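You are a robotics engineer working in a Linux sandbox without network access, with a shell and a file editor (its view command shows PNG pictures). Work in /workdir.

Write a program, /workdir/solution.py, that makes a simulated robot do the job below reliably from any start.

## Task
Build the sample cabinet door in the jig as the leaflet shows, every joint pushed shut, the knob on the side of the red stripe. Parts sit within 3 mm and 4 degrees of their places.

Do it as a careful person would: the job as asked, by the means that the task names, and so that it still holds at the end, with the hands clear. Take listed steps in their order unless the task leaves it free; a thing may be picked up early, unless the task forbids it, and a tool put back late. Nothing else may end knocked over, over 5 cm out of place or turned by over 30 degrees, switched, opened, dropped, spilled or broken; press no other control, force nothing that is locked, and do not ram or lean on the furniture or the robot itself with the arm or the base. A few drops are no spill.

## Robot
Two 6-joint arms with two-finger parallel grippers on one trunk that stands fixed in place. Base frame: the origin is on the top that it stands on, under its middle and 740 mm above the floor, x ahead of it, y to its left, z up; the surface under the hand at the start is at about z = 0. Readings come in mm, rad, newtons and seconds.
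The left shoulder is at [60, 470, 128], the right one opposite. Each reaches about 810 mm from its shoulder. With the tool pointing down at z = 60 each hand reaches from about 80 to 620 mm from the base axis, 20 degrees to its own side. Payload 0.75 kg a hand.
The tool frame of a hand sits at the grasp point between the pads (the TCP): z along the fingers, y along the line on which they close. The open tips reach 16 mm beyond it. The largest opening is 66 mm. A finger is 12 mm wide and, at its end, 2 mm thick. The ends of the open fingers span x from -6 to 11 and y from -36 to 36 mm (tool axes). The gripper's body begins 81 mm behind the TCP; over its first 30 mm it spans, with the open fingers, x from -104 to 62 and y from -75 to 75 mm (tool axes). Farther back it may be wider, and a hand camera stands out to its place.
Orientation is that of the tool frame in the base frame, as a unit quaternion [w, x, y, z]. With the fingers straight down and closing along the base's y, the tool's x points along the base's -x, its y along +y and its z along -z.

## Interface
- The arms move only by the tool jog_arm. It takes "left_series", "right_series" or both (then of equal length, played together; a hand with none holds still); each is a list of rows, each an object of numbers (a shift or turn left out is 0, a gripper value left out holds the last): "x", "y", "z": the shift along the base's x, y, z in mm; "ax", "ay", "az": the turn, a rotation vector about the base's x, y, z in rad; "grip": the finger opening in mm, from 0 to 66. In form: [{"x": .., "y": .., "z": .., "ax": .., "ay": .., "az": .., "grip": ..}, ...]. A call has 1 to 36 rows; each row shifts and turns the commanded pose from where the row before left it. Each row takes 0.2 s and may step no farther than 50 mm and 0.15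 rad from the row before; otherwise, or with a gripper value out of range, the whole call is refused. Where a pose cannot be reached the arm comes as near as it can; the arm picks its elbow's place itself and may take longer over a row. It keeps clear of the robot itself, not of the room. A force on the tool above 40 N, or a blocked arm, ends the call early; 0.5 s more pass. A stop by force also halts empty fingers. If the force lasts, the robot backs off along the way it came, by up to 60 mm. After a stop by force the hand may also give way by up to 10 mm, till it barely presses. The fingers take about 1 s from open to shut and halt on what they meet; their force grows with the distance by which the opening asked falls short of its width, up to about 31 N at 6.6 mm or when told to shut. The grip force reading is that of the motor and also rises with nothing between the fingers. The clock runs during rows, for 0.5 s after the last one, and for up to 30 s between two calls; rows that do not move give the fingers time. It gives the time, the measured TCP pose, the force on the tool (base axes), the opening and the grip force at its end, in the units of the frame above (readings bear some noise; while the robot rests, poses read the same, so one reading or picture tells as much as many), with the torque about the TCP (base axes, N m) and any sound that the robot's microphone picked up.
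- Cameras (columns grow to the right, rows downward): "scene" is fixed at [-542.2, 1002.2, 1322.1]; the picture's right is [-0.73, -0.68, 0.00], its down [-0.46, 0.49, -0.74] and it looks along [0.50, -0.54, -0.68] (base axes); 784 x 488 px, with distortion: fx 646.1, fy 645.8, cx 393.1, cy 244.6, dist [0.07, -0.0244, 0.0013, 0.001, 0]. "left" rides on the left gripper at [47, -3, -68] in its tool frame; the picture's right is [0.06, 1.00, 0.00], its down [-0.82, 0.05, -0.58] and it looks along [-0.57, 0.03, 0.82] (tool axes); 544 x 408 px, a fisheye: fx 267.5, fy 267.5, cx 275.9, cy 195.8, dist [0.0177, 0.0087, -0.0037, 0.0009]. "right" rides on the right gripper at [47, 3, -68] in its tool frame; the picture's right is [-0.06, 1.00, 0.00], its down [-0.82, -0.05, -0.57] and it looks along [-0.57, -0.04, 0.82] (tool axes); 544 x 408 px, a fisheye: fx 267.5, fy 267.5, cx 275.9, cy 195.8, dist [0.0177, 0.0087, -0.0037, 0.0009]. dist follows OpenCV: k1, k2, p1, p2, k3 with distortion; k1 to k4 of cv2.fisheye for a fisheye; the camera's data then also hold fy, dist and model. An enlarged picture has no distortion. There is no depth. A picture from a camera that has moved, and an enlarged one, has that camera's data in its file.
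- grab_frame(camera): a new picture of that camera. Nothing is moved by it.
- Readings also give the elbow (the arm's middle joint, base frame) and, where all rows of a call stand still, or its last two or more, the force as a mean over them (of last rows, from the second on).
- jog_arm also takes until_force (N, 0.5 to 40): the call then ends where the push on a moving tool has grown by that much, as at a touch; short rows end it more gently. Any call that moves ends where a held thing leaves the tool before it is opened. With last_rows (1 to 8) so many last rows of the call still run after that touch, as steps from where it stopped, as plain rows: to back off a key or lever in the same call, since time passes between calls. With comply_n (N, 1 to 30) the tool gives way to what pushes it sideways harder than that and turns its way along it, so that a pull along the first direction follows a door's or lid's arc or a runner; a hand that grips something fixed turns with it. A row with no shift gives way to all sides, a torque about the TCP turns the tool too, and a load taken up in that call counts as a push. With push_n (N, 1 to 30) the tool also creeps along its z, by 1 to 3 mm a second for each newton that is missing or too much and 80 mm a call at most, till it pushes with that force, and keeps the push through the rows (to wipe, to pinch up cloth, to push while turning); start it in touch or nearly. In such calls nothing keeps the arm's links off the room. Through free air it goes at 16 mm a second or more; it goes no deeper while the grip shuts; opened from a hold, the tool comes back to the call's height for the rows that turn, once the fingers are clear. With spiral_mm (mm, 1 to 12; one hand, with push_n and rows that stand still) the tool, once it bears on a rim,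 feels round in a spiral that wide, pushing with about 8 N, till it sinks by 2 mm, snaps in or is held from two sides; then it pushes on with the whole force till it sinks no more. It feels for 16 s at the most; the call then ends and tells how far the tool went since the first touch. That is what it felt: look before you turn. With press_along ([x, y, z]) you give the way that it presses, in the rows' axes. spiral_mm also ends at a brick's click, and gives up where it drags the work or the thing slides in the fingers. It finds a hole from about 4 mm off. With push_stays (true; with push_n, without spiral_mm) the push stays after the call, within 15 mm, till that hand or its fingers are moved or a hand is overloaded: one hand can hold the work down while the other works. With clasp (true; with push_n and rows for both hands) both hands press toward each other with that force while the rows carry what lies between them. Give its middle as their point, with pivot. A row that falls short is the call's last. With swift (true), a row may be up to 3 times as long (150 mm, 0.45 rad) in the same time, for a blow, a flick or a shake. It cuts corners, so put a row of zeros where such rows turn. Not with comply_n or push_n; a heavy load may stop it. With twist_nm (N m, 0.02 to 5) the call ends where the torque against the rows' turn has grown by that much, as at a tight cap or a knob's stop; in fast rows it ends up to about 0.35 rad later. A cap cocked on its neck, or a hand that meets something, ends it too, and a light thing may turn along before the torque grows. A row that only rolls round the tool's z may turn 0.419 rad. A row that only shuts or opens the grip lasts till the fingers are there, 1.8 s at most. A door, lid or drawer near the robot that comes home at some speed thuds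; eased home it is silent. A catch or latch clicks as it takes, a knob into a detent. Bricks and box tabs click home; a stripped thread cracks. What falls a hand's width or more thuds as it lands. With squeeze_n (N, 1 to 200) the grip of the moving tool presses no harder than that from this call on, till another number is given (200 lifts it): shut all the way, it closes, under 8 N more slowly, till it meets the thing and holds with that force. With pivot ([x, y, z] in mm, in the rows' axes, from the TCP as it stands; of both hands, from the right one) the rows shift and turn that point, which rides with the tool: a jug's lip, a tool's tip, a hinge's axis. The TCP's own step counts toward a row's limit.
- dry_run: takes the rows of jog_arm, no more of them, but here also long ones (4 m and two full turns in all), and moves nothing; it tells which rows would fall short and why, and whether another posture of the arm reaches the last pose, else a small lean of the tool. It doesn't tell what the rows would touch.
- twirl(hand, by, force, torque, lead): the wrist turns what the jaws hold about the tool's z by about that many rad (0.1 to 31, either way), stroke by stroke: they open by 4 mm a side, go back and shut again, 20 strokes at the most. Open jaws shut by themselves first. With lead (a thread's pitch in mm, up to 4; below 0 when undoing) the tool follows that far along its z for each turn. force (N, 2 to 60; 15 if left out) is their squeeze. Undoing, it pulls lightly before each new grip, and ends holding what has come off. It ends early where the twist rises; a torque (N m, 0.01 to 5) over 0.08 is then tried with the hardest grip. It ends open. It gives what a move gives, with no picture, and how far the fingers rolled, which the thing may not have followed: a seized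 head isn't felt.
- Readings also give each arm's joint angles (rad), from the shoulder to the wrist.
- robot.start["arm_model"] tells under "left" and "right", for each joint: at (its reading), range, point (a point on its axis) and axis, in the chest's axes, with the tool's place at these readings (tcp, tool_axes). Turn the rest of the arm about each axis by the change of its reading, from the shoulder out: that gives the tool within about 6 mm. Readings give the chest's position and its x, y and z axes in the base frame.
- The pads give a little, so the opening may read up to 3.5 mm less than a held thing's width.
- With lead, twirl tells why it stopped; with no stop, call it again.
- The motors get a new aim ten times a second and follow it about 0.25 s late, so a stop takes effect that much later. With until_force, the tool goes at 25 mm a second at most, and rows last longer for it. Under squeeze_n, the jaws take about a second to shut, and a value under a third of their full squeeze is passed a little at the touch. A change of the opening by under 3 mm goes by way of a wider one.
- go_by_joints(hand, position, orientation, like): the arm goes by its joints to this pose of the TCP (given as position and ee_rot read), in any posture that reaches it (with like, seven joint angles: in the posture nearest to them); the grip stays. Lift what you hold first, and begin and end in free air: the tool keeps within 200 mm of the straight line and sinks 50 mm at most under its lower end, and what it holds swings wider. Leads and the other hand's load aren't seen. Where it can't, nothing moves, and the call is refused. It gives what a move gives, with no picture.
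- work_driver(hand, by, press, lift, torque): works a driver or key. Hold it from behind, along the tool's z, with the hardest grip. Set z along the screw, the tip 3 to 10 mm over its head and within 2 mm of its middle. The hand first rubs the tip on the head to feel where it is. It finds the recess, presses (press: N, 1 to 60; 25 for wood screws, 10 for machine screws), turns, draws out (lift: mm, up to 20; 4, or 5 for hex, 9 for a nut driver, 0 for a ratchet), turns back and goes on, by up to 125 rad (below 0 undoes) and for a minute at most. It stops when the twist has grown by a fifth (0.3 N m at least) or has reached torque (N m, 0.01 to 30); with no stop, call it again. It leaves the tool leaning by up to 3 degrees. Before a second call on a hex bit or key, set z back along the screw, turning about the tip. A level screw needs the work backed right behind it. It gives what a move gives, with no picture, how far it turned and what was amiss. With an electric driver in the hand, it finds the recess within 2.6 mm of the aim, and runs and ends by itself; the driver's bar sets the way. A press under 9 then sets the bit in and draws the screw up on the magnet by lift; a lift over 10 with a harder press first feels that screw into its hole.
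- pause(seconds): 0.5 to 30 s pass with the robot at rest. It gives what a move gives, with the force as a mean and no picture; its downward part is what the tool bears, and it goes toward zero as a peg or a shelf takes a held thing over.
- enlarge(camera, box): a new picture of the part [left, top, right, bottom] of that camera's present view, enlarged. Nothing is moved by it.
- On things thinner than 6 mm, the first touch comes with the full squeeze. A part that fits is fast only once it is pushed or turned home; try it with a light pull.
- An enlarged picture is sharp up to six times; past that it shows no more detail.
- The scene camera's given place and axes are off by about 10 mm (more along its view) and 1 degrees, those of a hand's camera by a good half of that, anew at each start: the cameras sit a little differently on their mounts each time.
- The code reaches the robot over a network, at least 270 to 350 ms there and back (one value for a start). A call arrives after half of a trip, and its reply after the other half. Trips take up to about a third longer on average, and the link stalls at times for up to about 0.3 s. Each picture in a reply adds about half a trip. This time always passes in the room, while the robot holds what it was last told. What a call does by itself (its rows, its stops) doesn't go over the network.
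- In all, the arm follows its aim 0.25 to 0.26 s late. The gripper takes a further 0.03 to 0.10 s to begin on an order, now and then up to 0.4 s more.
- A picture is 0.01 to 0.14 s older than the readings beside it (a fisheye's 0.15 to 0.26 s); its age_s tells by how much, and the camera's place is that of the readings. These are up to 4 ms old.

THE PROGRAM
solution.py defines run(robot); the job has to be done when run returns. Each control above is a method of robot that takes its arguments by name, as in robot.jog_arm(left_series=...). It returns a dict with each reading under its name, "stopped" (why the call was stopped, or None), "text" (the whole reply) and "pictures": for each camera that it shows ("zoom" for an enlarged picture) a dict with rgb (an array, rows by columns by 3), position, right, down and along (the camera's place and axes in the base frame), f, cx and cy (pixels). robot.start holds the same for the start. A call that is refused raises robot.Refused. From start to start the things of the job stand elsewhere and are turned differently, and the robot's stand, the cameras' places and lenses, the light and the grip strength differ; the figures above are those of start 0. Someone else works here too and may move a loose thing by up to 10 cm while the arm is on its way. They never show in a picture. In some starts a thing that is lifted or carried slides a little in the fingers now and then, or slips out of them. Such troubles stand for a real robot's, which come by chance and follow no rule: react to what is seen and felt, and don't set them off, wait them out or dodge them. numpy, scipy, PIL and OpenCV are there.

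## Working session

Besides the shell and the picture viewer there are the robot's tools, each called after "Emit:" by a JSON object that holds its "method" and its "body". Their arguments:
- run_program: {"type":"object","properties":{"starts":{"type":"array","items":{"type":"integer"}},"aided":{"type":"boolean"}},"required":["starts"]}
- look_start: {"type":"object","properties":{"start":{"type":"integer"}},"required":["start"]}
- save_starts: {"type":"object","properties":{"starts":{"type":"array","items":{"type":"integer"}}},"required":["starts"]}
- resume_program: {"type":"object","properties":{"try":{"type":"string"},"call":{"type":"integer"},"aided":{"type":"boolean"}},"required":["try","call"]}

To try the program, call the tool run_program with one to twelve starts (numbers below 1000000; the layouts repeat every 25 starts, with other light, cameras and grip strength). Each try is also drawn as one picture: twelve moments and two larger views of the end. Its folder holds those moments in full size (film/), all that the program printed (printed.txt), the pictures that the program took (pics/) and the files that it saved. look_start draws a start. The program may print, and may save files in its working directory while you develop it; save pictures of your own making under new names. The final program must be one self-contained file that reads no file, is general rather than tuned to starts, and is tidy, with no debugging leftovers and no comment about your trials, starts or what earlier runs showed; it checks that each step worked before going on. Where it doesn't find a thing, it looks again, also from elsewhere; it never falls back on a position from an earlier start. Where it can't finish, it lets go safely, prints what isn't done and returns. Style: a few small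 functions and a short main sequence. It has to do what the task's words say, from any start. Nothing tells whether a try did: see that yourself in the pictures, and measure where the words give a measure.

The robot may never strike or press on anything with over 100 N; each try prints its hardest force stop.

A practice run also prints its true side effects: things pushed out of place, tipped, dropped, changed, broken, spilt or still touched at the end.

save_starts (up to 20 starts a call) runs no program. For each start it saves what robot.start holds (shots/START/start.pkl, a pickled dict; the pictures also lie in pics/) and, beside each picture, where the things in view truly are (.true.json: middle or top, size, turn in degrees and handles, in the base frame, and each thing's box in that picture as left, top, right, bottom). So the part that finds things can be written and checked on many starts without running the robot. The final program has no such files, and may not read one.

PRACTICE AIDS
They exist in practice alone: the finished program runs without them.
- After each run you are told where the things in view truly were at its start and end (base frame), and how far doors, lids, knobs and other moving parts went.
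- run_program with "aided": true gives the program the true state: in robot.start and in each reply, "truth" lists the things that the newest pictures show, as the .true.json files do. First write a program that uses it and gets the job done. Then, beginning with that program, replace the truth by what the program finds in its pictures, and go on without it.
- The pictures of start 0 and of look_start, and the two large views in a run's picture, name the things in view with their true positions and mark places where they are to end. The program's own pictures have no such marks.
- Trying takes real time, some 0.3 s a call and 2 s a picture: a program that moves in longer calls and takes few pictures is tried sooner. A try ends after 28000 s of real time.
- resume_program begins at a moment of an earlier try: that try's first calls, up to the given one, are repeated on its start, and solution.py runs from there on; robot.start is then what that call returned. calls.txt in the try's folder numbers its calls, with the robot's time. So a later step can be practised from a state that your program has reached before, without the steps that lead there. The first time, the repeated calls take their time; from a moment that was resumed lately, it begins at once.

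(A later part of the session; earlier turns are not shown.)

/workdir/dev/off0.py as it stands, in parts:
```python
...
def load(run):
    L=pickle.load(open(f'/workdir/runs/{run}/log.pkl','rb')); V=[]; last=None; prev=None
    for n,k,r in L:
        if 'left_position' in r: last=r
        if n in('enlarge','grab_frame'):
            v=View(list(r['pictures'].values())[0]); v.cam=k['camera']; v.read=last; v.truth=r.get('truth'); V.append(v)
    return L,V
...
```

```bash
cd /workdir && ls -la . src dev runs && cat src/a_geom.py src/b_kin.py
```

```text
.:
total 56
drwxr-xr-x  9 agent agent 4096 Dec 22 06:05 .
drwxr-xr-x 22 root  root  4096 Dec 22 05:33 ..
drwxr-xr-x  2 agent agent 4096 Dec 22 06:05 dev
-rwxr-xr-x  1 agent agent   48 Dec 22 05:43 mk.sh
-rw-r--r--  1 agent agent  852 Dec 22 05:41 mont.py
drwxr-xr-x  2 agent agent 4096 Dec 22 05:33 pics
drwxr-xr-x  8 agent agent 4096 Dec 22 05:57 runs
drwxr-xr-x 27 agent agent 4096 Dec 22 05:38 shots
-rw-r--r--  1 agent agent 7227 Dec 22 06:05 solution.py
drwxr-xr-x  2 agent agent 4096 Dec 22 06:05 src
drwxr-xr-x  3 agent agent 4096 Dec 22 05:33 start0
drwxr-xr-x  2 agent agent 4096 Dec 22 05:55 tmp

dev:
total 56
drwxr-xr-x 2 agent agent 4096 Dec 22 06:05 .
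drwxr-xr-x 9 agent agent 4096 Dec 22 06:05 ..
-rw-r--r-- 1 agent agent  348 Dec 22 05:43 harn.py
-rw-r--r-- 1 agent agent 1796 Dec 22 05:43 kin.py
-rw-r--r-- 1 agent agent 1487 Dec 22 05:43 mv0.py
-rw-r--r-- 1 agent agent 8545 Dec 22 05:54 off0.py
-rw-r--r-- 1 agent agent  663 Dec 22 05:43 p1.py
-rw-r--r-- 1 agent agent 1407 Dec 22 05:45 p2.py
-rw-r--r-- 1 agent agent 1340 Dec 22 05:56 p3.py
-rw-r--r-- 1 agent agent 2012 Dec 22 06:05 p4.py
-rw-r--r-- 1 agent agent 5047 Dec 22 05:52 vis0.py

runs:
total 32
drwxr-xr-x 8 agent agent 4096 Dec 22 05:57 .
drwxr-xr-x 9 agent agent 4096 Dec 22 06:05 ..
drwxr-xr-x 4 agent agent 4096 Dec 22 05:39 003_start10
drwxr-xr-x 4 agent agent 4096 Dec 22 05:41 004_start2
drwxr-xr-x 4 agent agent 4096 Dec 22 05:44 005_start2
drwxr-xr-x 4 agent agent 4096 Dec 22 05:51 006_start2
drwxr-xr-x 4 agent agent 4096 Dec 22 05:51 006_start27
drwxr-xr-x 4 agent agent 4096 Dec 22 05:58 007_start2

src:
total 16
drwxr-xr-x 2 agent agent 4096 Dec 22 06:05 .
drwxr-xr-x 9 agent agent 4096 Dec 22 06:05 ..
-rw-r--r-- 1 agent agent 2400 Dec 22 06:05 a_geom.py
-rw-r--r-- 1 agent agent 2467 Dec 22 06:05 b_kin.py
"""Builds the sample cabinet door in its jig with two arms.

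The hand cameras survey the table, which also calibrates the arms. Each part is then
picked up, passed between the hands where reach or grip demands it, lined up over its
joint by fitting its edges in both hand cameras, pushed home and checked.
Lengths are in mm, angles in rad, poses are 4 x 4 matrices in the base frame.
"""
import itertools

import cv2
import numpy as np
from numpy.linalg import inv, norm
from scipy.ndimage import gaussian_filter1d
from scipy.spatial import ConvexHull
from scipy.spatial.transform import Rotation

X, Y, Z = range(3)
PI = np.pi
RANDOM = np.random.default_rng(0)


class Failed(Exception):
    """A step did not work."""


# ---------------------------------------------------------------- poses

def shift(x=0.0, y=0.0, z=0.0):
    """Pose, or array of poses, of a pure shift."""
    T = np.zeros(np.broadcast(x, y, z).shape + (4, 4)) + np.eye(4)
    T[..., X, 3], T[..., Y, 3], T[..., Z, 3] = x, y, z
    return T


def turn(axis, angle):
    """Pose, or array of poses, of a turn about a coordinate axis."""
    T = np.zeros(np.shape(angle) + (4, 4)) + np.eye(4)
    i, j = (axis + 1) % 3, (axis + 2) % 3
    T[..., i, i] = T[..., j, j] = np.cos(angle)
    T[..., j, i] = np.sin(angle)
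    T[..., i, j] = -T[..., j, i]
    return T


def to_pose(vector):
    """Pose from a shift and a rotation vector."""
    T = shift(*vector[:3])
    T[:3, :3] = cv2.Rodrigues(np.array(vector[3:], float))[0]
    return T


def step_between(A, B):
    """Shift and rotation vector, in base axes, that lead from pose A to pose B."""
    return np.r_[B[:3, 3] - A[:3, 3], Rotation.from_matrix(B[:3, :3] @ A[:3, :3].T).as_rotvec()]


def stepped(T, step):
    """Pose T after a shift and a turn in base axes."""
    return shift(*(T[:3, 3] + step[:3])) @ to_pose(np.r_[0, 0, 0, step[3:]]) @ shift(*-T[:3, 3]) @ T


def carry(T, points):
    """Points given in a pose, or in each of an array of poses, seen from outside."""
    if T.ndim == 2:
        return np.asarray(points) @ T[:3, :3].T + T[:3, 3]
    return np.asarray(points) @ np.swapaxes(T[..., :3, :3], -1, -2) + T[..., None, :3, 3]


def grid(*axes):
    """One flat array for each axis, together holding all combinations."""
    return [a.ravel() for a in np.meshgrid(*axes, indexing="ij")]


def unit(v):
    return v / norm(v, axis=-1, keepdims=True)


# ---------------------------------------------------------------- arm geometry

SIDES = {"left": 1, "right": -1}
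SHOULDER = np.array([60.0, 470.0, 128.0])
UPPER_ARM, ELBOW_OFFSET, FOREARM, WRIST_TO_TCP = 300.0, 59.55, 300.0, 199.7
JOINT_SIGNS = {"left": np.array([-1, 1, 1, -1, 1, -1]), "right": np.ones(6)}
JOINT_LOW = np.array([-2.6, -1.5, 0.35, -2.4, 0.25, -2.95])
JOINT_HIGH = np.array([2.6, 1.15, 2.7, 2.4, 2.1, 2.95])
JOINT_PLAY = np.array([3.3, 16.0, 8.0, 10.0, 5.0, 4.0]) / 1000


def shoulder(side):
    return SHOULDER * [1, SIDES[side], 1]


def arm_links(side, q):
    """Poses of upper arm, forearm and tool for joint angles q."""
    q = np.moveaxis(q, -1, 0)
    upper = shift(*shoulder(side)) @ turn(Z, q[0]) @ turn(Y, q[1])
    fore = upper @ shift(ELBOW_OFFSET, 0, UPPER_ARM) @ turn(Y, q[2])
    wrist = fore @ shift(z=FOREARM) @ turn(Z, q[3]) @ turn(Y, q[4]) @ turn(Z, q[5])
    return upper, fore, wrist @ shift(z=WRIST_TO_TCP)


def forward(side, q):
    return arm_links(side, q)[2]


def inverse(side, T):
    """Joint angles for tool poses, elbow up; out of reach the elbow angle is out of range."""
    w = T[..., :3, 3] - WRIST_TO_TCP * T[..., :3, Z] - shoulder(side)
    upper, lean = np.hypot(ELBOW_OFFSET, UPPER_ARM), np.arctan2(ELBOW_OFFSET, UPPER_ARM)
    cosine = ((w * w).sum(-1) - upper ** 2 - FOREARM ** 2) / (2 * upper * FOREARM)
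    bend = np.arccos(np.clip(cosine, -1, 1))
    waist = np.arctan2(w[..., Y], w[..., X])
    lift = (np.arctan2(np.hypot(w[..., X], w[..., Y]), w[..., Z]) - lean
            - np.arctan2(FOREARM * np.sin(bend), upper + FOREARM * np.cos(bend)))
    M = turn(Y, -lift - bend - lean) @ turn(Z, -waist) @ T
    return np.stack([waist, lift, bend + lean, np.arctan2(M[..., Y, Z], M[..., X, Z]),
                     np.arccos(np.clip(M[..., Z, Z], -1, 1)),
                     np.arctan2(M[..., Z, Y], -M[..., Z, X])], -1)


def joint_margin(q):
    """How far joint angles are inside the working range."""
    return np.minimum(q - JOINT_LOW, JOINT_HIGH - q).min(-1)


def read_joints(side, reply):
    """Joint angles of a reply, sharpened by its finer reading of the tool's position."""
    q = np.delete(reply[side + "_joint angles"], 2) * JOINT_SIGNS[side]
    place = forward(side, q)[:3, 3]
    J = (forward(side, q + 1e-4 * np.eye(6))[:, :3, 3] - place).T / 1e-4
    miss = np.array(reply[side + "_position"]) - place
    return q + J.T @ np.linalg.solve(J @ J.T + 200 ** 2 * np.eye(3), miss)
```

```bash
cd /workdir && cat dev/vis0.py dev/off0.py dev/p4.py dev/harn.py mk.sh mont.py
```

```text
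import cv2
from scipy.ndimage import gaussian_filter1d
from scipy.spatial import ConvexHull
def ap(T,X): return np.asarray(X)@T[:3,:3].T+T[:3,3]
def twist(T,d,c=None):
    c=T[:3,3] if c is None else c
    R=ex(d[3:]); return pose(R@T[:3,:3],R@(T[:3,3]-c)+c+d[:3])
class Shape:
    """union of convex solids; edges = creases of each solid"""
    def __init__(s,solids,skip=None):
        s.planes=[]; E=[]
        for P in solids:
            P=np.array(P,float); H=ConvexHull(P); s.planes.append(np.unique(H.equations.round(6),axis=0))
            for i,nb in enumerate(H.neighbors):
                for k,j in enumerate(nb):
                    if j>i and H.equations[i,:3]@H.equations[j,:3]<0.999:
                        a,b=np.delete(H.simplices[i],k); E.append([P[a],P[b],H.equations[i,:3],H.equations[j,:3]])
        s.edges=np.array(E); s.pts=np.vstack(solids)
    def hit(s,o,X,eps=0.05):
        out=np.zeros(len(X),bool); D=X-o
        for pl in s.planes:
            num=-(pl[:,:3]@o+pl[:,3]+eps); den=D@pl[:,:3].T
            t=num/np.where(np.abs(den)<1e-9,1e-9,den)
            t0=np.where(den<0,t,0).max(1); t1=np.where(den>=0,t,1).min(1)
            out|=np.maximum(t0,0)<np.minimum(t1,1)
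        return out
    def inside(s,X,m=0):
        return np.any([(X@pl[:,:3].T+pl[:,3]<m).all(1) for pl in s.planes],0)
def box(x,y,z): return [[a,b,c] for a in x for b in y for c in z]
class View:
    def __init__(s,p):
        s.rgb=p['rgb']; s.img=np.sqrt(s.rgb.astype(np.float32)/255); s.p=p
        R=np.array([p['right'],p['down'],p['along']],float).T; u,_,vt=np.linalg.svd(R)
        s.T0=pose(u@vt,p['position']); s.T=s.T0.copy(); s.h,s.w=s.rgb.shape[:2]
    def proj(s,X):
        P=ap(inv(s.T),X); p=s.p; z=np.maximum(P[...,2],1e-3); x=P[...,0]/z; y=P[...,1]/z; m=p.get('model')
        if m=='fisheye':
            r=np.hypot(x,y)+1e-9; t=np.arctan(r); k=p['dist']; g=t*(1+k[0]*t**2+k[1]*t**4+k[2]*t**6+k[3]*t**8)/r; x,y=x*g,y*g
        elif m=='radial':
            k=p['dist']; r=np.minimum(x*x+y*y,1.5); g=1+k[0]*r+k[1]*r*r+k[4]*r**3
            x,y=x*g+2*k[2]*x*y+k[3]*(r+2*x*x),y*g+k[2]*(r+2*y*y)+2*k[3]*x*y
        return np.stack([p['cx']+p['f']*x,p['cy']+p.get('fy',p['f'])*y],-1)
    def sample(s,uv,img=None):
        img=s.img if img is None else img; sh=uv.shape[:-1]; m=uv.reshape(sh[0],-1,2).astype(np.float32)
        return cv2.remap(img,m[...,0],m[...,1],cv2.INTER_LINEAR,borderMode=cv2.BORDER_REPLICATE).reshape(*sh,-1)
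def edge_points(v,shape,T,occ,piece=14):
    """visible pieces of the shape's edges: midpoints and half-vectors in the object frame"""
    o=ap(inv(T),v.T[:3,3]); E=shape.edges; to=o-E[:,0]; to/=np.linalg.norm(to,axis=1)[:,None]
    f1=(to*E[:,2]).sum(1); f2=(to*E[:,3]).sum(1); ids=np.where((f1>0.03)|(f2>0.03))[0]
    M=[];Hh=[];I=[]
    for i in ids:
        a,b=E[i,:2]; dist=np.linalg.norm((a+b)/2-o); d=np.linalg.norm(np.cross(b-a,(a+b)/2-o))/dist
        L=d*v.p['f']/dist
        if L<6: continue
        n=max(1,int(L/piece)); t=(np.arange(n)+.5)/n
        M.append(a+t[:,None]*(b-a)); Hh.append(np.tile((b-a)/n*.4,(n,1))); I+= [i]*n
    if not M: return np.zeros((0,3)),np.zeros((0,3)),np.zeros(0,int)
    M=np.vstack(M);Hh=np.vstack(Hh);I=np.array(I)
    n1,n2=E[I,2],E[I,3]
    ok=~shape.inside(M+0.1*n1-0.1*(n2-n1*(n1*n2).sum(1)[:,None]),0)|True
    ok&=~shape.inside(M+0.05*n1-0.02*n2)&~shape.inside(M+0.05*n2-0.02*n1)|~shape.inside(M+0.05*(n1+n2))&False
    for sg in (-1,1):
        X=ap(T,M+sg*Hh); uv=v.proj(X); ok&=(uv[:,0]>3)&(uv[:,0]<v.w-4)&(uv[:,1]>3)&(uv[:,1]<v.h-4)&(ap(inv(v.T),X)[:,2]>15)
        if getattr(v,'mask',None) is not None: ok&=v.sample(uv[:,None],v.mask)[:,0,0]<0.5
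        for sh,To in occ:
            k=np.where(ok)[0]; Ti=inv(To); ok[k]&=~sh.hit(ap(Ti,v.T[:3,3]),ap(Ti,X[k]))
    return M[ok],Hh[ok],I[ok]
def measure(v,T,M,Hh,R,sig=0.9):
    X=ap(T,M); c=v.proj(X); a=v.proj(ap(T,M+Hh))-c; n=a[:,::-1]*[1,-1]/np.linalg.norm(a,axis=1)[:,None]
    s=np.arange(-R-2,R+3); t=np.linspace(-1,1,7)
    P=v.sample(c[:,None,None]+s[None,:,None,None]*n[:,None,None]+t[None,None,:,None]*a[:,None,None]).mean(2)
    D=gaussian_filter1d(P,sig,axis=1,order=1); g=np.linalg.norm(D,axis=2)
    l,m,r=g[:,1:-3],g[:,2:-2],g[:,3:-1]; pk=(m>l)&(m>=r)
    off=s[2:-2]+np.where(pk,0.5*(l-r)/np.minimum(l-2*m+r,-1e-9),0)
    return c,n,off,np.where(pk,m,0)
def grad(v,X,n):
    c=v.proj(X); return np.stack([((v.proj(X+0.01*e)-c)*n).sum(1)*100 for e in np.eye(3)],1),c
def assign(off,amp,s,sg):
    w=np.minimum(amp/0.03,1)**1.5*(amp>0.004)*np.exp(-0.5*((off-s[:,None])/sg)**2); W=w.sum(1)
    return (w*off).sum(1)/(W+1e-9)-s, W/(W+0.15)
def draw(v,objs,scale=2):
    im=cv2.resize(v.rgb[:,:,::-1],None,fx=scale,fy=scale,interpolation=cv2.INTER_CUBIC)
    for sh,T in objs:
        M,Hh,I=edge_points(v,sh,T,objs,10)
        if not len(M): continue
        a=(v.proj(ap(T,M-Hh*.5))+.5)*scale-.5; b=(v.proj(ap(T,M+Hh*.5))+.5)*scale-.5
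        for p,q in zip(a,b): cv2.line(im,tuple((p*16).astype(int)),tuple((q*16).astype(int)),(0,255,0),1,cv2.LINE_AA,4)
    return im
import sys,pickle; sys.path.insert(0,'/workdir')
for f in ('kin','vis0'): exec(open(f'/workdir/dev/{f}.py').read())
from mont import mont
np.set_printoptions(precision=2,suppress=True,linewidth=180)
def load(run):
    L=pickle.load(open(f'/workdir/runs/{run}/log.pkl','rb')); V=[]; last=None; prev=None
    for n,k,r in L:
        if 'left_position' in r: last=r
        if n in('enlarge','grab_frame'):
            v=View(list(r['pictures'].values())[0]); v.cam=k['camera']; v.read=last; v.truth=r.get('truth'); V.append(v)
    return L,V
def tpose(t):
    a=np.radians(t['yaw'])
    if 'rail' in t['name'] and 'holder' not in t['name']: return pose(rz(a)@rx(np.pi/2),[*t['centre'][:2],9.5])
    return pose(rz(a),t['centre'])
from scipy.optimize import minimize
def stile_shape(g=3.3,plug=141.,d=12):
    return Shape([box([-150,150],[-9.5,9.5],[-20,d]),box([-150,150],[g,9.5],[d,20]),box([-150,150],[-9.5,-g],[d,20]),box([plug,150],[-g,g],[d,20]),box([-150,-plug],[-g,g],[d,20])])
def rail_shape(hl=60.,tw=12.):
    return Shape([box([-20,20],[-9.5,9.5],[-hl,hl]),box([-tw,tw],[-3,3],[-76,76])])
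KN=Shape([box([-150,150],[-9.5,9.5],[-20,20])])
def jig_shape(p):
    L,W,hb,wo,wi,hw,cw,ch,le,he,Lw=p
    S=[box([-L,L],[-W,W],[0,hb])]
    for s in (-1,1):
        S.append([[x,s*y,z] for x in(-Lw,Lw) for y,z in((wi,hb),(wo,hb),(wo,hw),(wi+cw,hw),(wi,hw-ch))])
        S.append(box([s*le,s*Lw],[-wi,wi],[hb,he]))
    return Shape(S)
JP=np.array([166,40,10,29,10,34,3,5,151,29,166.])
def whiteness(v):
    r=v.rgb.astype(np.float32)+1
    return np.clip((np.log(r[...,2]/r[...,0])+0.15)/0.2,0,1)*np.clip((r[...,2]-70)/40,0,1)
def coarse(v,objs):
    W=whiteness(v); I=[]
    for sh,T in objs:
        lo,hi=sh.pts.min(0),sh.pts.max(0)
        if hi[2]>70: I+=[ap(T,[x,9.5,z]) for x in(-12,0,12) for z in np.linspace(-52,52,8)]
        else: I+=[ap(T,[x,y,20]) for x in np.linspace(-145,145,16) for y in(-6,6)]
    I=np.array(I); best=None
    B=[cv2.GaussianBlur(W,(0,0),s)-0.7*cv2.GaussianBlur(W,(0,0),s*3) for s in(12,5,2)]
    def f(x,b):
        v.T=twist(v.T0,np.r_[x[3:]*300 if len(x)>3 else [0,0,0],x[:3]]); uv=v.proj(I); ok=(uv>0).all(1)&(uv<544).all(1)&(v.sample(uv[:,None],v.mask)[:,0,0]<.5)
        return -(v.sample(uv[:,None],b)[:,0,0]*ok).sum()+(x[3:]**2).sum()*2000
    rng=np.random.default_rng(0); c=sorted([(f(x,B[0]),tuple(x)) for x in rng.normal(0,0.07,(400,3))])[:4]
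    for _,x in c:
        x=np.array(x)
        for b in B[:2]: x=minimize(f,x,args=(b,),method='Nelder-Mead',options=dict(initial_simplex=x+np.vstack([np.zeros(3),np.eye(3)*.02]),xatol=1e-3,fatol=1e-2)).x
        x=np.r_[x,0,0,0]; r=minimize(f,x,args=(B[2],),method='Nelder-Mead',options=dict(initial_simplex=x+np.vstack([np.zeros(6),np.eye(6)*.015]),xatol=1e-3,fatol=1e-2))
        if best is None or r.fun<best.fun: best=r
    f(best.x,B[2])
def fitcam(v,objs,use,Rs=(12,6,3)):
    for R in Rs:
        ms=[]
        for sh,T in use:
            M,Hh,I=edge_points(v,sh,T,objs)
            if len(M): ms.append((ap(T,M),)+measure(v,T,M,Hh,R))
        X,c0,n,off,amp=[np.concatenate(a) for a in zip(*ms)]
        for sg in np.geomspace(R/2,max(R/6,0.7),5):
            g,c=grad(v,X,n); e,w=assign(off,amp,((c-c0)*n).sum(1),sg); o=v.T[:3,3]
            J=-np.hstack([g,np.cross(X-o,g)]); d0=np.r_[o-v.T0[:3,3],rv(v.T[:3,:3]@v.T0[:3,:3].T)]; P=np.diag([1/15**2]*3+[1/.08**2]*3)*sg**2
            v.T=twist(v.T,np.linalg.solve(J.T@(J*w[:,None])+P,J.T@(w*e)-P@d0))
    return w.mean(),len(w)
def finger_mask(v):
    m=np.zeros((v.h,v.w),np.float32); cv2.fillPoly(m,[np.array([[272,295],[120,380],[0,380],[0,544],[544,544],[544,380],[420,380]])],1); v.mask=m
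def truth_objs(L):
    d={}
    for n,k,r in L:
        for t in r.get('truth') or []: d[(t['name'],round(t['centre'][0]/5),round(t['centre'][1]/5))]=t
    O=[]
    for t in d.values():
        if t['name']=='plain stile': O.append((stile_shape(),tpose(t)))
        elif t['name']=='knob stile': O.append((KN,tpose(t)))
        elif t['name'] in('end rail','middle rail'): O.append((rail_shape(),tpose(t)))
    return O
def tpose(t):
    a=np.radians(t['yaw'])
    if 'rail' in t['name'] and 'holder' not in t['name']: return pose(rz(a)@rx(np.pi/2),[*t['centre'][:2],9.5])
    if t['name']=='knob stile': return pose(rz(a),t['centre'])@pose(p=[0,9.5,0])
    return pose(rz(a),t['centre'])
def bundle(V,makers,P,Ts,Rs=(6,4,3,3),fixP=(),T0s=None,wprior=None,Psig=3.0):
    """makers: list of (fn(P)->Shape)"""
    T0s=T0s or [T.copy() for T in Ts]; nP=len(P); no=len(Ts); N=nP+3*no+6*len(V); P0=P.copy()
    for R in Rs:
        sh=[m(P) for m in makers]; objs=list(zip(sh,Ts)); data=[]
        dS=[[ (m(P+1e-3*e).pts-s.pts)/1e-3 for e in np.eye(nP)] for m,s in zip(makers,sh)]
        for vi,v in enumerate(V):
            for oi,(s,T) in enumerate(objs):
                M,Hh,I=edge_points(v,s,T,objs)
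                if not len(M): continue
                a,b=s.edges[I,0],s.edges[I,1]; t=np.linalg.norm(M-a,axis=1)/np.linalg.norm(b-a,axis=1)
                ia=np.linalg.norm(s.pts[None]-a[:,None],axis=2).argmin(1); ib=np.linalg.norm(s.pts[None]-b[:,None],axis=2).argmin(1)
                D=np.array(dS[oi]); dM=(D[:,ia]*(1-t)[None,:,None]+D[:,ib]*t[None,:,None]).transpose(1,2,0)
                data.append((vi,oi,M,dM)+measure(v,T,M,Hh,R))
        Pm=P.copy()
        for sg in np.geomspace(R/2,max(R/6,0.6),4):
            H=np.zeros((N,N)); b=np.zeros(N); st=np.zeros((len(V),3))
            for vi,oi,M,dM,c0,n,off,amp in data:
                v=V[vi]; T=Ts[oi]; X=ap(T,M+dM@(P-Pm)); g,c=grad(v,X,n); e,w=assign(off,amp,((c-c0)*n).sum(1),sg)
                J=np.hstack([np.einsum('ni,nik->nk',g@T[:3,:3],dM),g[:,:2],np.cross(X-T[:3,3],g)[:,2:],-g,-np.cross(X-v.T[:3,3],g)])
                ix=np.r_[np.arange(nP),nP+3*oi+np.arange(3),nP+3*no+6*vi+np.arange(6)]
                H[np.ix_(ix,ix)]+=J.T@(J*w[:,None]); b[ix]+=J.T@(w*e); st[vi]+=[w.sum(),len(w),(w*e*e).sum()]
            pr=np.r_[[1e8 if i in fixP else 1/Psig**2 for i in range(nP)],np.concatenate([np.array([1/.3**2,1/.3**2,1/.005**2])*(1 if wprior is None else wprior[i]) for i in range(no)]),np.tile([1/15**2]*3+[1/.08**2]*3,len(V))]
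            d0=np.concatenate([P-P0]+[np.r_[(T-T0)[:2,3],rv(T[:3,:3]@T0[:3,:3].T)[2]] for T,T0 in zip(Ts,T0s)]+[np.r_[v.T[:3,3]-v.T0[:3,3],rv(v.T[:3,:3]@v.T0[:3,:3].T)] for v in V])
            d=np.linalg.solve(H+np.diag(pr),b-pr*d0); P=P+d[:nP]
            for i in range(no): x=d[nP+3*i:][:3]; Ts[i]=twist(Ts[i],np.array([x[0],x[1],0,0,0,x[2]]))
            for i,v in enumerate(V): v.T=twist(v.T,d[nP+3*no+6*i:][:6]); v.H=H[nP+3*no+6*i:,nP+3*no+6*i:][:6,:6].copy(); v.q=st[i,0]/max(st[i,1],1)
        print(R,P,'q',st[:,0].sum()/st[:,1].sum(),'rms',np.sqrt(st[:,2].sum()/st[:,0].sum()))
    return P,Ts
from scipy.optimize import least_squares
def qread(r,h):
    q=jq(r,h); M=rp(r,h)
    f=lambda x:np.r_[(x-q)/0.0007,(fk(h,x)[:3,3]-M[:3,3])/0.1,rv(fk(h,x)[:3,:3].T@M[:3,:3])/0.0015]
    return least_squares(f,q).x
def grav(h,q):
    T,O,A=fk(h,q,full=True); g=np.array([0,0,-1.])
    coms=[((O[1]+O[2])/2,0.8,1),((O[2]+O[3])/2,0.75,2),(O[3]+T[:3,2]*90,0.75,5)]
    return np.array([sum(m*np.cross(c-O[j],g)@A[j] for c,m,k in coms if k>=j) for j in range(6)])*9.81e-3
def cam_model(h,q,T0,x,terms):
    dq=x[:6].copy(); Tn=fk(h,q); Mt=inv(Tn)@T0; k=12
    if 'g' in terms: dq[1:5]+=x[k:k+4]*grav(h,q)[1:5]; k+=4
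    if 's' in terms: dq+=x[k:k+6]*(q-[0,0,1.3,0,1.3,0]); k+=6
    if 'b' in terms: dq[1:5]+=x[k:k+4]*np.tanh(grav(h,q)[1:5]/.05); k+=4
    T=fk(h,q+dq)
    if 'p' in terms: T=pose(ex(x[k+3:k+6]),SH[h]+x[k:k+3]*300)@pose(p=-SH[h])@T; k+=6
    if 'l' in terms: T=T@pose(p=[0,0,0])
    return T@Mt@pose(ex(x[9:12]),x[6:9]*300)
def fit_model(h,D,terms,show=True):
    n=12+4*('g' in terms)+6*('s' in terms)+6*('p' in terms)+4*('b' in terms)
    def res(x,raw=False):
        out=[]
        for q,T0,T,H in D:
            C=cam_model(h,q,T0,x,terms); d=np.r_[C[:3,3]-T[:3,3],rv(C[:3,:3]@T[:3,:3].T)]
            S=np.linalg.inv(H+1e-6*np.eye(6))*1.0+np.diag([.5**2]*3+[.002**2]*3)
            out.append(d if raw else np.linalg.solve(np.linalg.cholesky(S),d))
        return np.array(out) if raw else np.r_[np.concatenate(out),x/np.r_[[.06]*6,[.02]*6,[.03]*(n-12)]]
    r=least_squares(res,np.zeros(n),loss='soft_l1',f_scale=2); e=res(r.x,True)
    if show: print(h,terms,'cost',round(r.cost,1),'med',np.median(abs(e[:,:3]),0),np.degrees(np.median(abs(e[:,3:]),0)),'\n   dq',np.degrees(r.x[:6]),'mount',r.x[6:9]*300,np.degrees(r.x[9:12]),np.degrees(r.x[12:]))
    return r.x,e
def look_pose(p,look,head):
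    z=unit(np.array(look,float)-p); x=np.array([np.cos(head),np.sin(head),0.]); x=unit(x-z*(x@z))
    T=shift(*p); T[:3,:3]=np.array([x,np.cross(z,x),z]).T
    return T@turn(Y,0.3)@shift(-47,0,68)
class A:
    def __init__(s,robot,h): s.r=robot; s.h=h; s.q=read_joints(h,robot.start); s.aim=s.q.copy()
    def go(s,q1,still=0,**k):
        n=1
        while True:
            t=np.linspace(0,1,n+1); t=0.4*t+0.6*(1-np.cos(PI*t))/2
            P=forward(s.h,s.aim+(q1-s.aim)*t[:,None]); S=np.array([step_between(a,b) for a,b in zip(P[:-1],P[1:])])
            if norm(S[:,:3],axis=1).max()<45 and norm(S[:,3:],axis=1).max()<0.145: break
            n+=1
        rows=[dict(zip(['x','y','z','ax','ay','az'],map(float,r))) for r in S]+[{}]*still
        for i in range(0,len(rows),36):
            r=s.r.jog_arm(**{s.h+'_series':rows[i:i+36]},**k)
            if r['stopped']: print('STOP',r['stopped'])
        s.aim=q1; s.q=read_joints(s.h,r); return r
SURVEY=[((330,230,440),(320,60,0),90),((290,70,430),(310,0,0),150),((190,190,420),(400,80,0),180),((440,200,440),(230,120,0),30),((350,400,450),(470,380,0),150),((300,400,470),(170,330,0),45)]
def survey_q(h):
    s=SIDES[h]; return [inverse(h,look_pose(np.array(p)*[1,s,1],np.array(l)*[1,s,1],np.radians(a)*s)) for p,l,a in SURVEY]
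def run(robot):
    robot=Rec(robot); arms={h:A(robot,h) for h in SIDES}; np.set_printoptions(precision=1,suppress=True,linewidth=200); out=open('out.txt','w')
    try:
        arms['right'].go(survey_q('right')[-1])
        for h in ('left','right'):
            a=arms[h]
            for i,q in enumerate(survey_q(h)):
                a.go(q,1); robot.enlarge(camera=h,box=[110,0,440,330])
                if i==0: robot.enlarge(camera=h,box=[90,40,460,408])
                if i in(0,4):
                    lag=[]
                    for d in (0.04,-0.04,0.04): a.go(q+d); lag.append(a.aim-a.q)
                    print(h,i,(lag[2]-lag[1])*500,(lag[2]+lag[1])*500,file=out)
    finally: dump()
import pickle, cv2, time
LOG=[]
class Rec:
    def __init__(s,robot): s.r=robot; s.start=robot.start; s.Refused=robot.Refused; LOG.append(('start',{},robot.start))
    def __getattr__(s,n):
        def f(**k):
            out=getattr(s.r,n)(**k); LOG.append((n,k,out)); return out
        return f
def dump(): pickle.dump(LOG,open('log.pkl','wb'))
#!/bin/bash
cd /workdir; cat "$@" > solution.py
import sys,cv2,numpy as np,os
def mont(ims, cols=2, w=None, out='/workdir/tmp/v.png', labels=None):
    ims=[cv2.imread(i) if isinstance(i,str) else i for i in ims]
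    if w: ims=[cv2.resize(i,(w,int(i.shape[0]*w/i.shape[1])),interpolation=cv2.INTER_AREA if w<i.shape[1] else cv2.INTER_CUBIC) for i in ims]
    H=max(i.shape[0] for i in ims); W=max(i.shape[1] for i in ims)
    rows=(len(ims)+cols-1)//cols
    o=np.zeros((rows*H,cols*W,3),np.uint8)
    for k,i in enumerate(ims):
        y,x=(k//cols)*H,(k%cols)*W
        o[y:y+i.shape[0],x:x+i.shape[1]]=i if i.ndim==3 else i[...,None]
        if labels: cv2.putText(o,str(labels[k]),(x+4,y+14),0,0.5,(0,255,255),1)
    cv2.imwrite(out,o)
if __name__=='__main__':
    cols=int(sys.argv[1]); w=int(sys.argv[2]) or None
    mont(sys.argv[3:],cols,w,labels=[os.path.basename(f) for f in sys.argv[3:]])
```

View /workdir/start0/pics/000_scene.png

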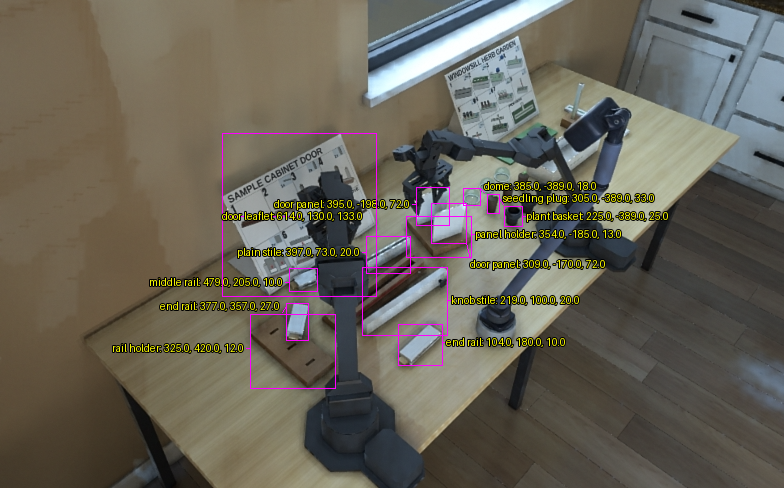

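```bash
cd /workdir && ls shots/0 shots/0/pics; python3 - <<'E'
import json,glob
for s in range(25):
    d={}
    for f in glob.glob(f'shots/{s}/**/*.true.json',recursive=True):
        t=json.load(open(f))
        if isinstance(t,dict): t=t.get('things',t)
        for o in t:
            d[(o['name'],tuple(o['centre']))]=o
    if s==0: print(json.dumps(list(d.values())[:3]))
    out=[]
    for (n,c),o in sorted(d.items()):
        if any(k in n for k in('rail','stile','panel holder','door leaflet')):
            out.append(f"{''.join(w[0] for w in n.split())}({c[0]:.0f},{c[1]:.0f},{c[2]:.0f}|{o.get('yaw')}{'/t'+str(o['tilt']) if 'tilt' in o and o['tilt'] not in (90,0) else ''})")
    print(s,' '.join(out))
E
```

```text
shots/0:
pics
start.pkl

shots/0/pics:
000_left.json
000_left.png
000_left.true.json
000_right.json
000_right.png
000_right.true.json
000_scene.json
000_scene.png
000_scene.true.json
[{"name": "plain stile", "centre": [397.0, 73.0, 20.0], "size": [300.0, 19.0, 40.0], "yaw": -96.0, "tilt": 0, "foot_top_z": [0.0, 40.0], "box": [35, 86, 275, 170]}, {"name": "knob stile", "centre": [219.0, 100.0, 20.0], "size": [300.0, 38.0, 40.0], "yaw": -94.0, "tilt": 0, "foot_top_z": [0.0, 40.0], "box": [15, -81, 320, 49]}, {"name": "end rail", "centre": [104.0, 180.0, 10.0], "size": [40.0, 19.0, 152.0], "yaw": -177.0, "tilt": 90, "foot_top_z": [0.0, 19.0], "box": [190, -116, 312, -105]}]
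0 dl(614,130,133|-90.0) er(104,180,10|-177.0) er(377,357,27|-140.0/t77) ks(219,100,20|-94.0) mr(479,205,10|-14.0) ph(354,-185,13|-108.0) ps(397,73,20|-96.0) rh(325,420,12|-90.0)
1 dl(607,36,133|-88.0) er(155,82,10|44.0) er(483,189,10|179.0) ks(106,-168,20|161.0) mr(377,168,10|-93.0) ph(408,-354,13|-89.0) ps(428,-82,20|-91.0) rh(325,270,12|-90.0)
2 dl(614,-20,133|-90.0) er(144,330,10|132.0) er(411,166,10|-116.0) ks(113,-8,20|101.0) mr(456,-64,10|177.0) ph(192,-303,13|-90.0) ps(393,-56,20|-84.0) rh(325,270,12|-90.0)
3 dl(614,-20,133|-90.0) er(188,188,10|65.0) er(443,98,10|72.0) ks(181,1,20|72.0) mr(391,200,10|-86.0) ph(219,-278,13|-127.0) ps(432,-149,20|78.0) rh(325,270,12|-90.0)
4 er(69,143,10|136.0) er(427,116,10|7.0) ks(139,-162,20|79.0) mr(294,447,10|-172.0) ph(291,-298,13|-100.0) ps(348,36,20|-88.0) rh(271,289,12|-86.0)
5 dl(620,35,133|-90.0) er(111,48,10|-153.0) er(457,176,10|-3.0) ks(226,86,20|-89.0) mr(292,438,10|118.0) ph(262,-309,13|-119.0) ps(391,5,20|94.0) rh(325,320,12|-90.0)
6 dl(620,130,133|-90.0) er(388,327,10|-90.0) er(526,465,10|-3.0) ks(150,207,20|-67.0) mr(415,281,12|85.0/t87) ph(303,-181,13|-121.0) ps(423,93,20|-106.0) rh(325,420,12|-90.0)
7 dl(620,-66,133|-90.0) er(222,100,10|-12.0) er(467,131,10|-178.0) ks(151,-121,20|-82.0) mr(432,39,10|15.0) ph(312,-350,13|-83.0) ps(383,-16,20|-88.0) rh(299,239,12|-81.0)
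8 dl(614,-70,133|-90.0) er(252,408,10|42.0) er(472,-62,10|-171.0) ks(148,42,20|78.0) mr(447,118,10|50.0) ph(270,-370,13|-67.0) ps(409,-72,20|-91.0) rh(325,220,12|-90.0)
9 dl(616,95,133|-88.0) er(38,149,10|-174.0) er(601,489,10|-105.0) ks(149,-123,20|-94.0) mr(473,431,10|-82.0) ph(278,-253,13|-87.0) ps(462,-88,20|-86.0) rh(325,320,12|-90.0)
10 dl(600,78,133|-95.0) er(209,223,20|-41.0) er(366,105,16|-1.0) ks(143,17,20|-105.0) mr(103,279,10|1.0) ph(343,-228,13|-95.0) ps(428,59,20|80.0) rh(325,320,12|-90.0)
11 dl(605,-74,133|-89.0) er(26,228,10|-53.0) er(517,261,10|-28.0) ks(186,26,20|-98.0) mr(233,227,10|98.0) ph(254,-312,13|-123.0) ps(457,7,20|-99.0) rh(325,320,12|-90.0)
12 er(365,592,10|-178.0) er(534,415,10|-139.0) ks(141,169,20|114.0) mr(272,628,10|-6.0) ps(395,176,20|102.0)
13 dl(606,68,133|-88.0) er(225,114,10|150.0) er(391,188,10|102.0) ks(117,164,20|87.0) mr(217,356,10|-85.0) ph(249,-358,13|-127.0) ps(428,-37,20|102.0) rh(325,270,12|-90.0)
14 er(312,438,10|-128.0) er(404,174,10|-14.0) ks(127,63,20|96.0) mr(48,226,10|5.0) ps(221,-27,20|-96.0) rh(325,320,12|-90.0)
15 dl(614,82,133|-90.0) er(15,255,10|82.0) er(456,171,10|-17.0) ks(151,97,20|-90.0) mr(527,412,10|53.0) ph(248,-279,13|-72.0) ps(390,-162,20|-86.0) rh(325,320,12|-90.0)
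16 dl(616,24,133|-89.0) er(105,50,10|-161.0) er(409,141,10|-180.0) ks(224,-59,20|-85.0) mr(537,261,10|-75.0) ph(449,-283,13|-92.0) ps(421,-51,20|-117.0) rh(341,266,12|-85.0)
17 dl(618,32,133|-90.0) er(270,447,10|120.0) er(517,400,10|-88.0) ks(185,-4,20|63.0) mr(478,116,10|161.0) ph(202,-244,13|-100.0) ps(422,3,20|89.0) rh(325,320,12|-90.0)
18 dl(604,0,133|-91.0) er(150,145,10|-172.0) er(375,136,10|-91.0) ks(165,-149,20|64.0) mr(214,330,10|139.0) ph(379,-361,13|-60.0) ps(416,-95,20|-111.0) rh(325,220,12|-90.0)
19 dl(612,-100,133|-89.0) er(116,249,10|137.0) er(273,405,10|9.0) ks(438,-100,20|105.0) mr(518,222,10|175.0) ph(381,-406,13|-76.0) ps(119,-121,20|89.0) rh(325,220,12|-90.0)
20 dl(609,-84,133|-91.0) er(380,58,16|-165.0) er(384,266,10|3.0) ks(95,-24,20|94.0) mr(378,-87,10|-180.0) ph(308,-389,13|-68.0) ps(466,-119,20|93.0) rh(239,267,12|-109.0)
21 er(112,154,10|39.0) er(491,515,10|-15.0) ks(226,185,20|-88.0) mr(95,322,10|94.0) ps(454,190,20|-89.0)
22 dl(564,-20,133|-90.0) er(370,402,10|-71.0) er(425,191,10|157.0) ks(109,72,20|-95.0) mr(458,316,10|-134.0) ph(231,-353,13|-57.0) ps(372,-60,20|-76.0) rh(275,270,12|-90.0)
23 dl(614,-70,133|-90.0) er(328,374,10|-19.0) er(450,78,10|-31.0) ks(220,91,20|17.0) mr(373,261,10|-9.0) ph(297,-356,13|-83.0) ps(437,-149,20|-89.0) rh(205,222,12|-86.0)
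24 dl(614,-70,133|-90.0) er(364,31,32|-105.0/t70) er(556,247,10|1.0) ks(139,-55,20|91.0) mr(433,319,10|59.0) ph(251,-366,13|-69.0) ps(435,-112,20|-94.0) rh(325,220,12|-90.0)
```

```bash
cd /workdir && ls runs/005_start2/pics | head -60; ls runs/006_start2/pics | wc -l; ls runs/004_start2/pics runs/003_start10/pics
```

```text
000_left.json
000_left.png
000_right.json
000_right.png
000_scene.json
000_scene.png
003_left.json
003_left.png
005_zoom.json
005_zoom.png
006_zoom.json
006_zoom.png
007_zoom.json
007_zoom.png
010_left.json
010_left.png
011_zoom.json
011_zoom.png
012_zoom.json
012_zoom.png
013_zoom.json
013_zoom.png
015_left.json
015_left.png
016_zoom.json
016_zoom.png
017_zoom.json
017_zoom.png
019_zoom.json
019_zoom.png
021_left.json
021_left.png
022_zoom.json
022_zoom.png
023_zoom.json
023_zoom.png
025_zoom.json
025_zoom.png
027_left.json
027_left.png
028_zoom.json
028_zoom.png
029_zoom.json
029_zoom.png
030_zoom.json
030_zoom.png
96
runs/003_start10/pics:
000_left.json
000_left.png
000_right.json
000_right.png
000_scene.json
000_scene.png
002_scene.json
002_scene.png
003_zoom.json
003_zoom.png
004_zoom.json
004_zoom.png
005_zoom.json
005_zoom.png
006_zoom.json
006_zoom.png
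007_zoom.json
007_zoom.png
008_zoom.json
008_zoom.png
009_zoom.json
009_zoom.png

runs/004_start2/pics:
000_left.json
000_left.png
000_right.json
000_right.png
000_scene.json
000_scene.png
002_scene.json
002_scene.png
003_zoom.json
003_zoom.png
004_zoom.json
004_zoom.png
005_zoom.json
005_zoom.png
006_zoom.json
006_zoom.png
007_zoom.json
007_zoom.png
008_zoom.json
008_zoom.png
009_zoom.json
009_zoom.png
010_zoom.json
010_zoom.png
011_zoom.json
011_zoom.png
013_zoom.json
013_zoom.png
014_zoom.json
014_zoom.png
015_zoom.json
015_zoom.png
```

```bash
cd /workdir && python3 mont.py 4 400 runs/005_start2/pics/0{05,06,07,11,12,13,16,17,19,22,23,25,28,29,30}_zoom.png runs/005_start2/pics/021_left.png && cp tmp/v.png tmp/v1.png && python3 mont.py 3 600 runs/004_start2/pics/0{03,04,05,06,07,08}_zoom.png && cp tmp/v.png tmp/v2.png
```

```text
(no output)
```

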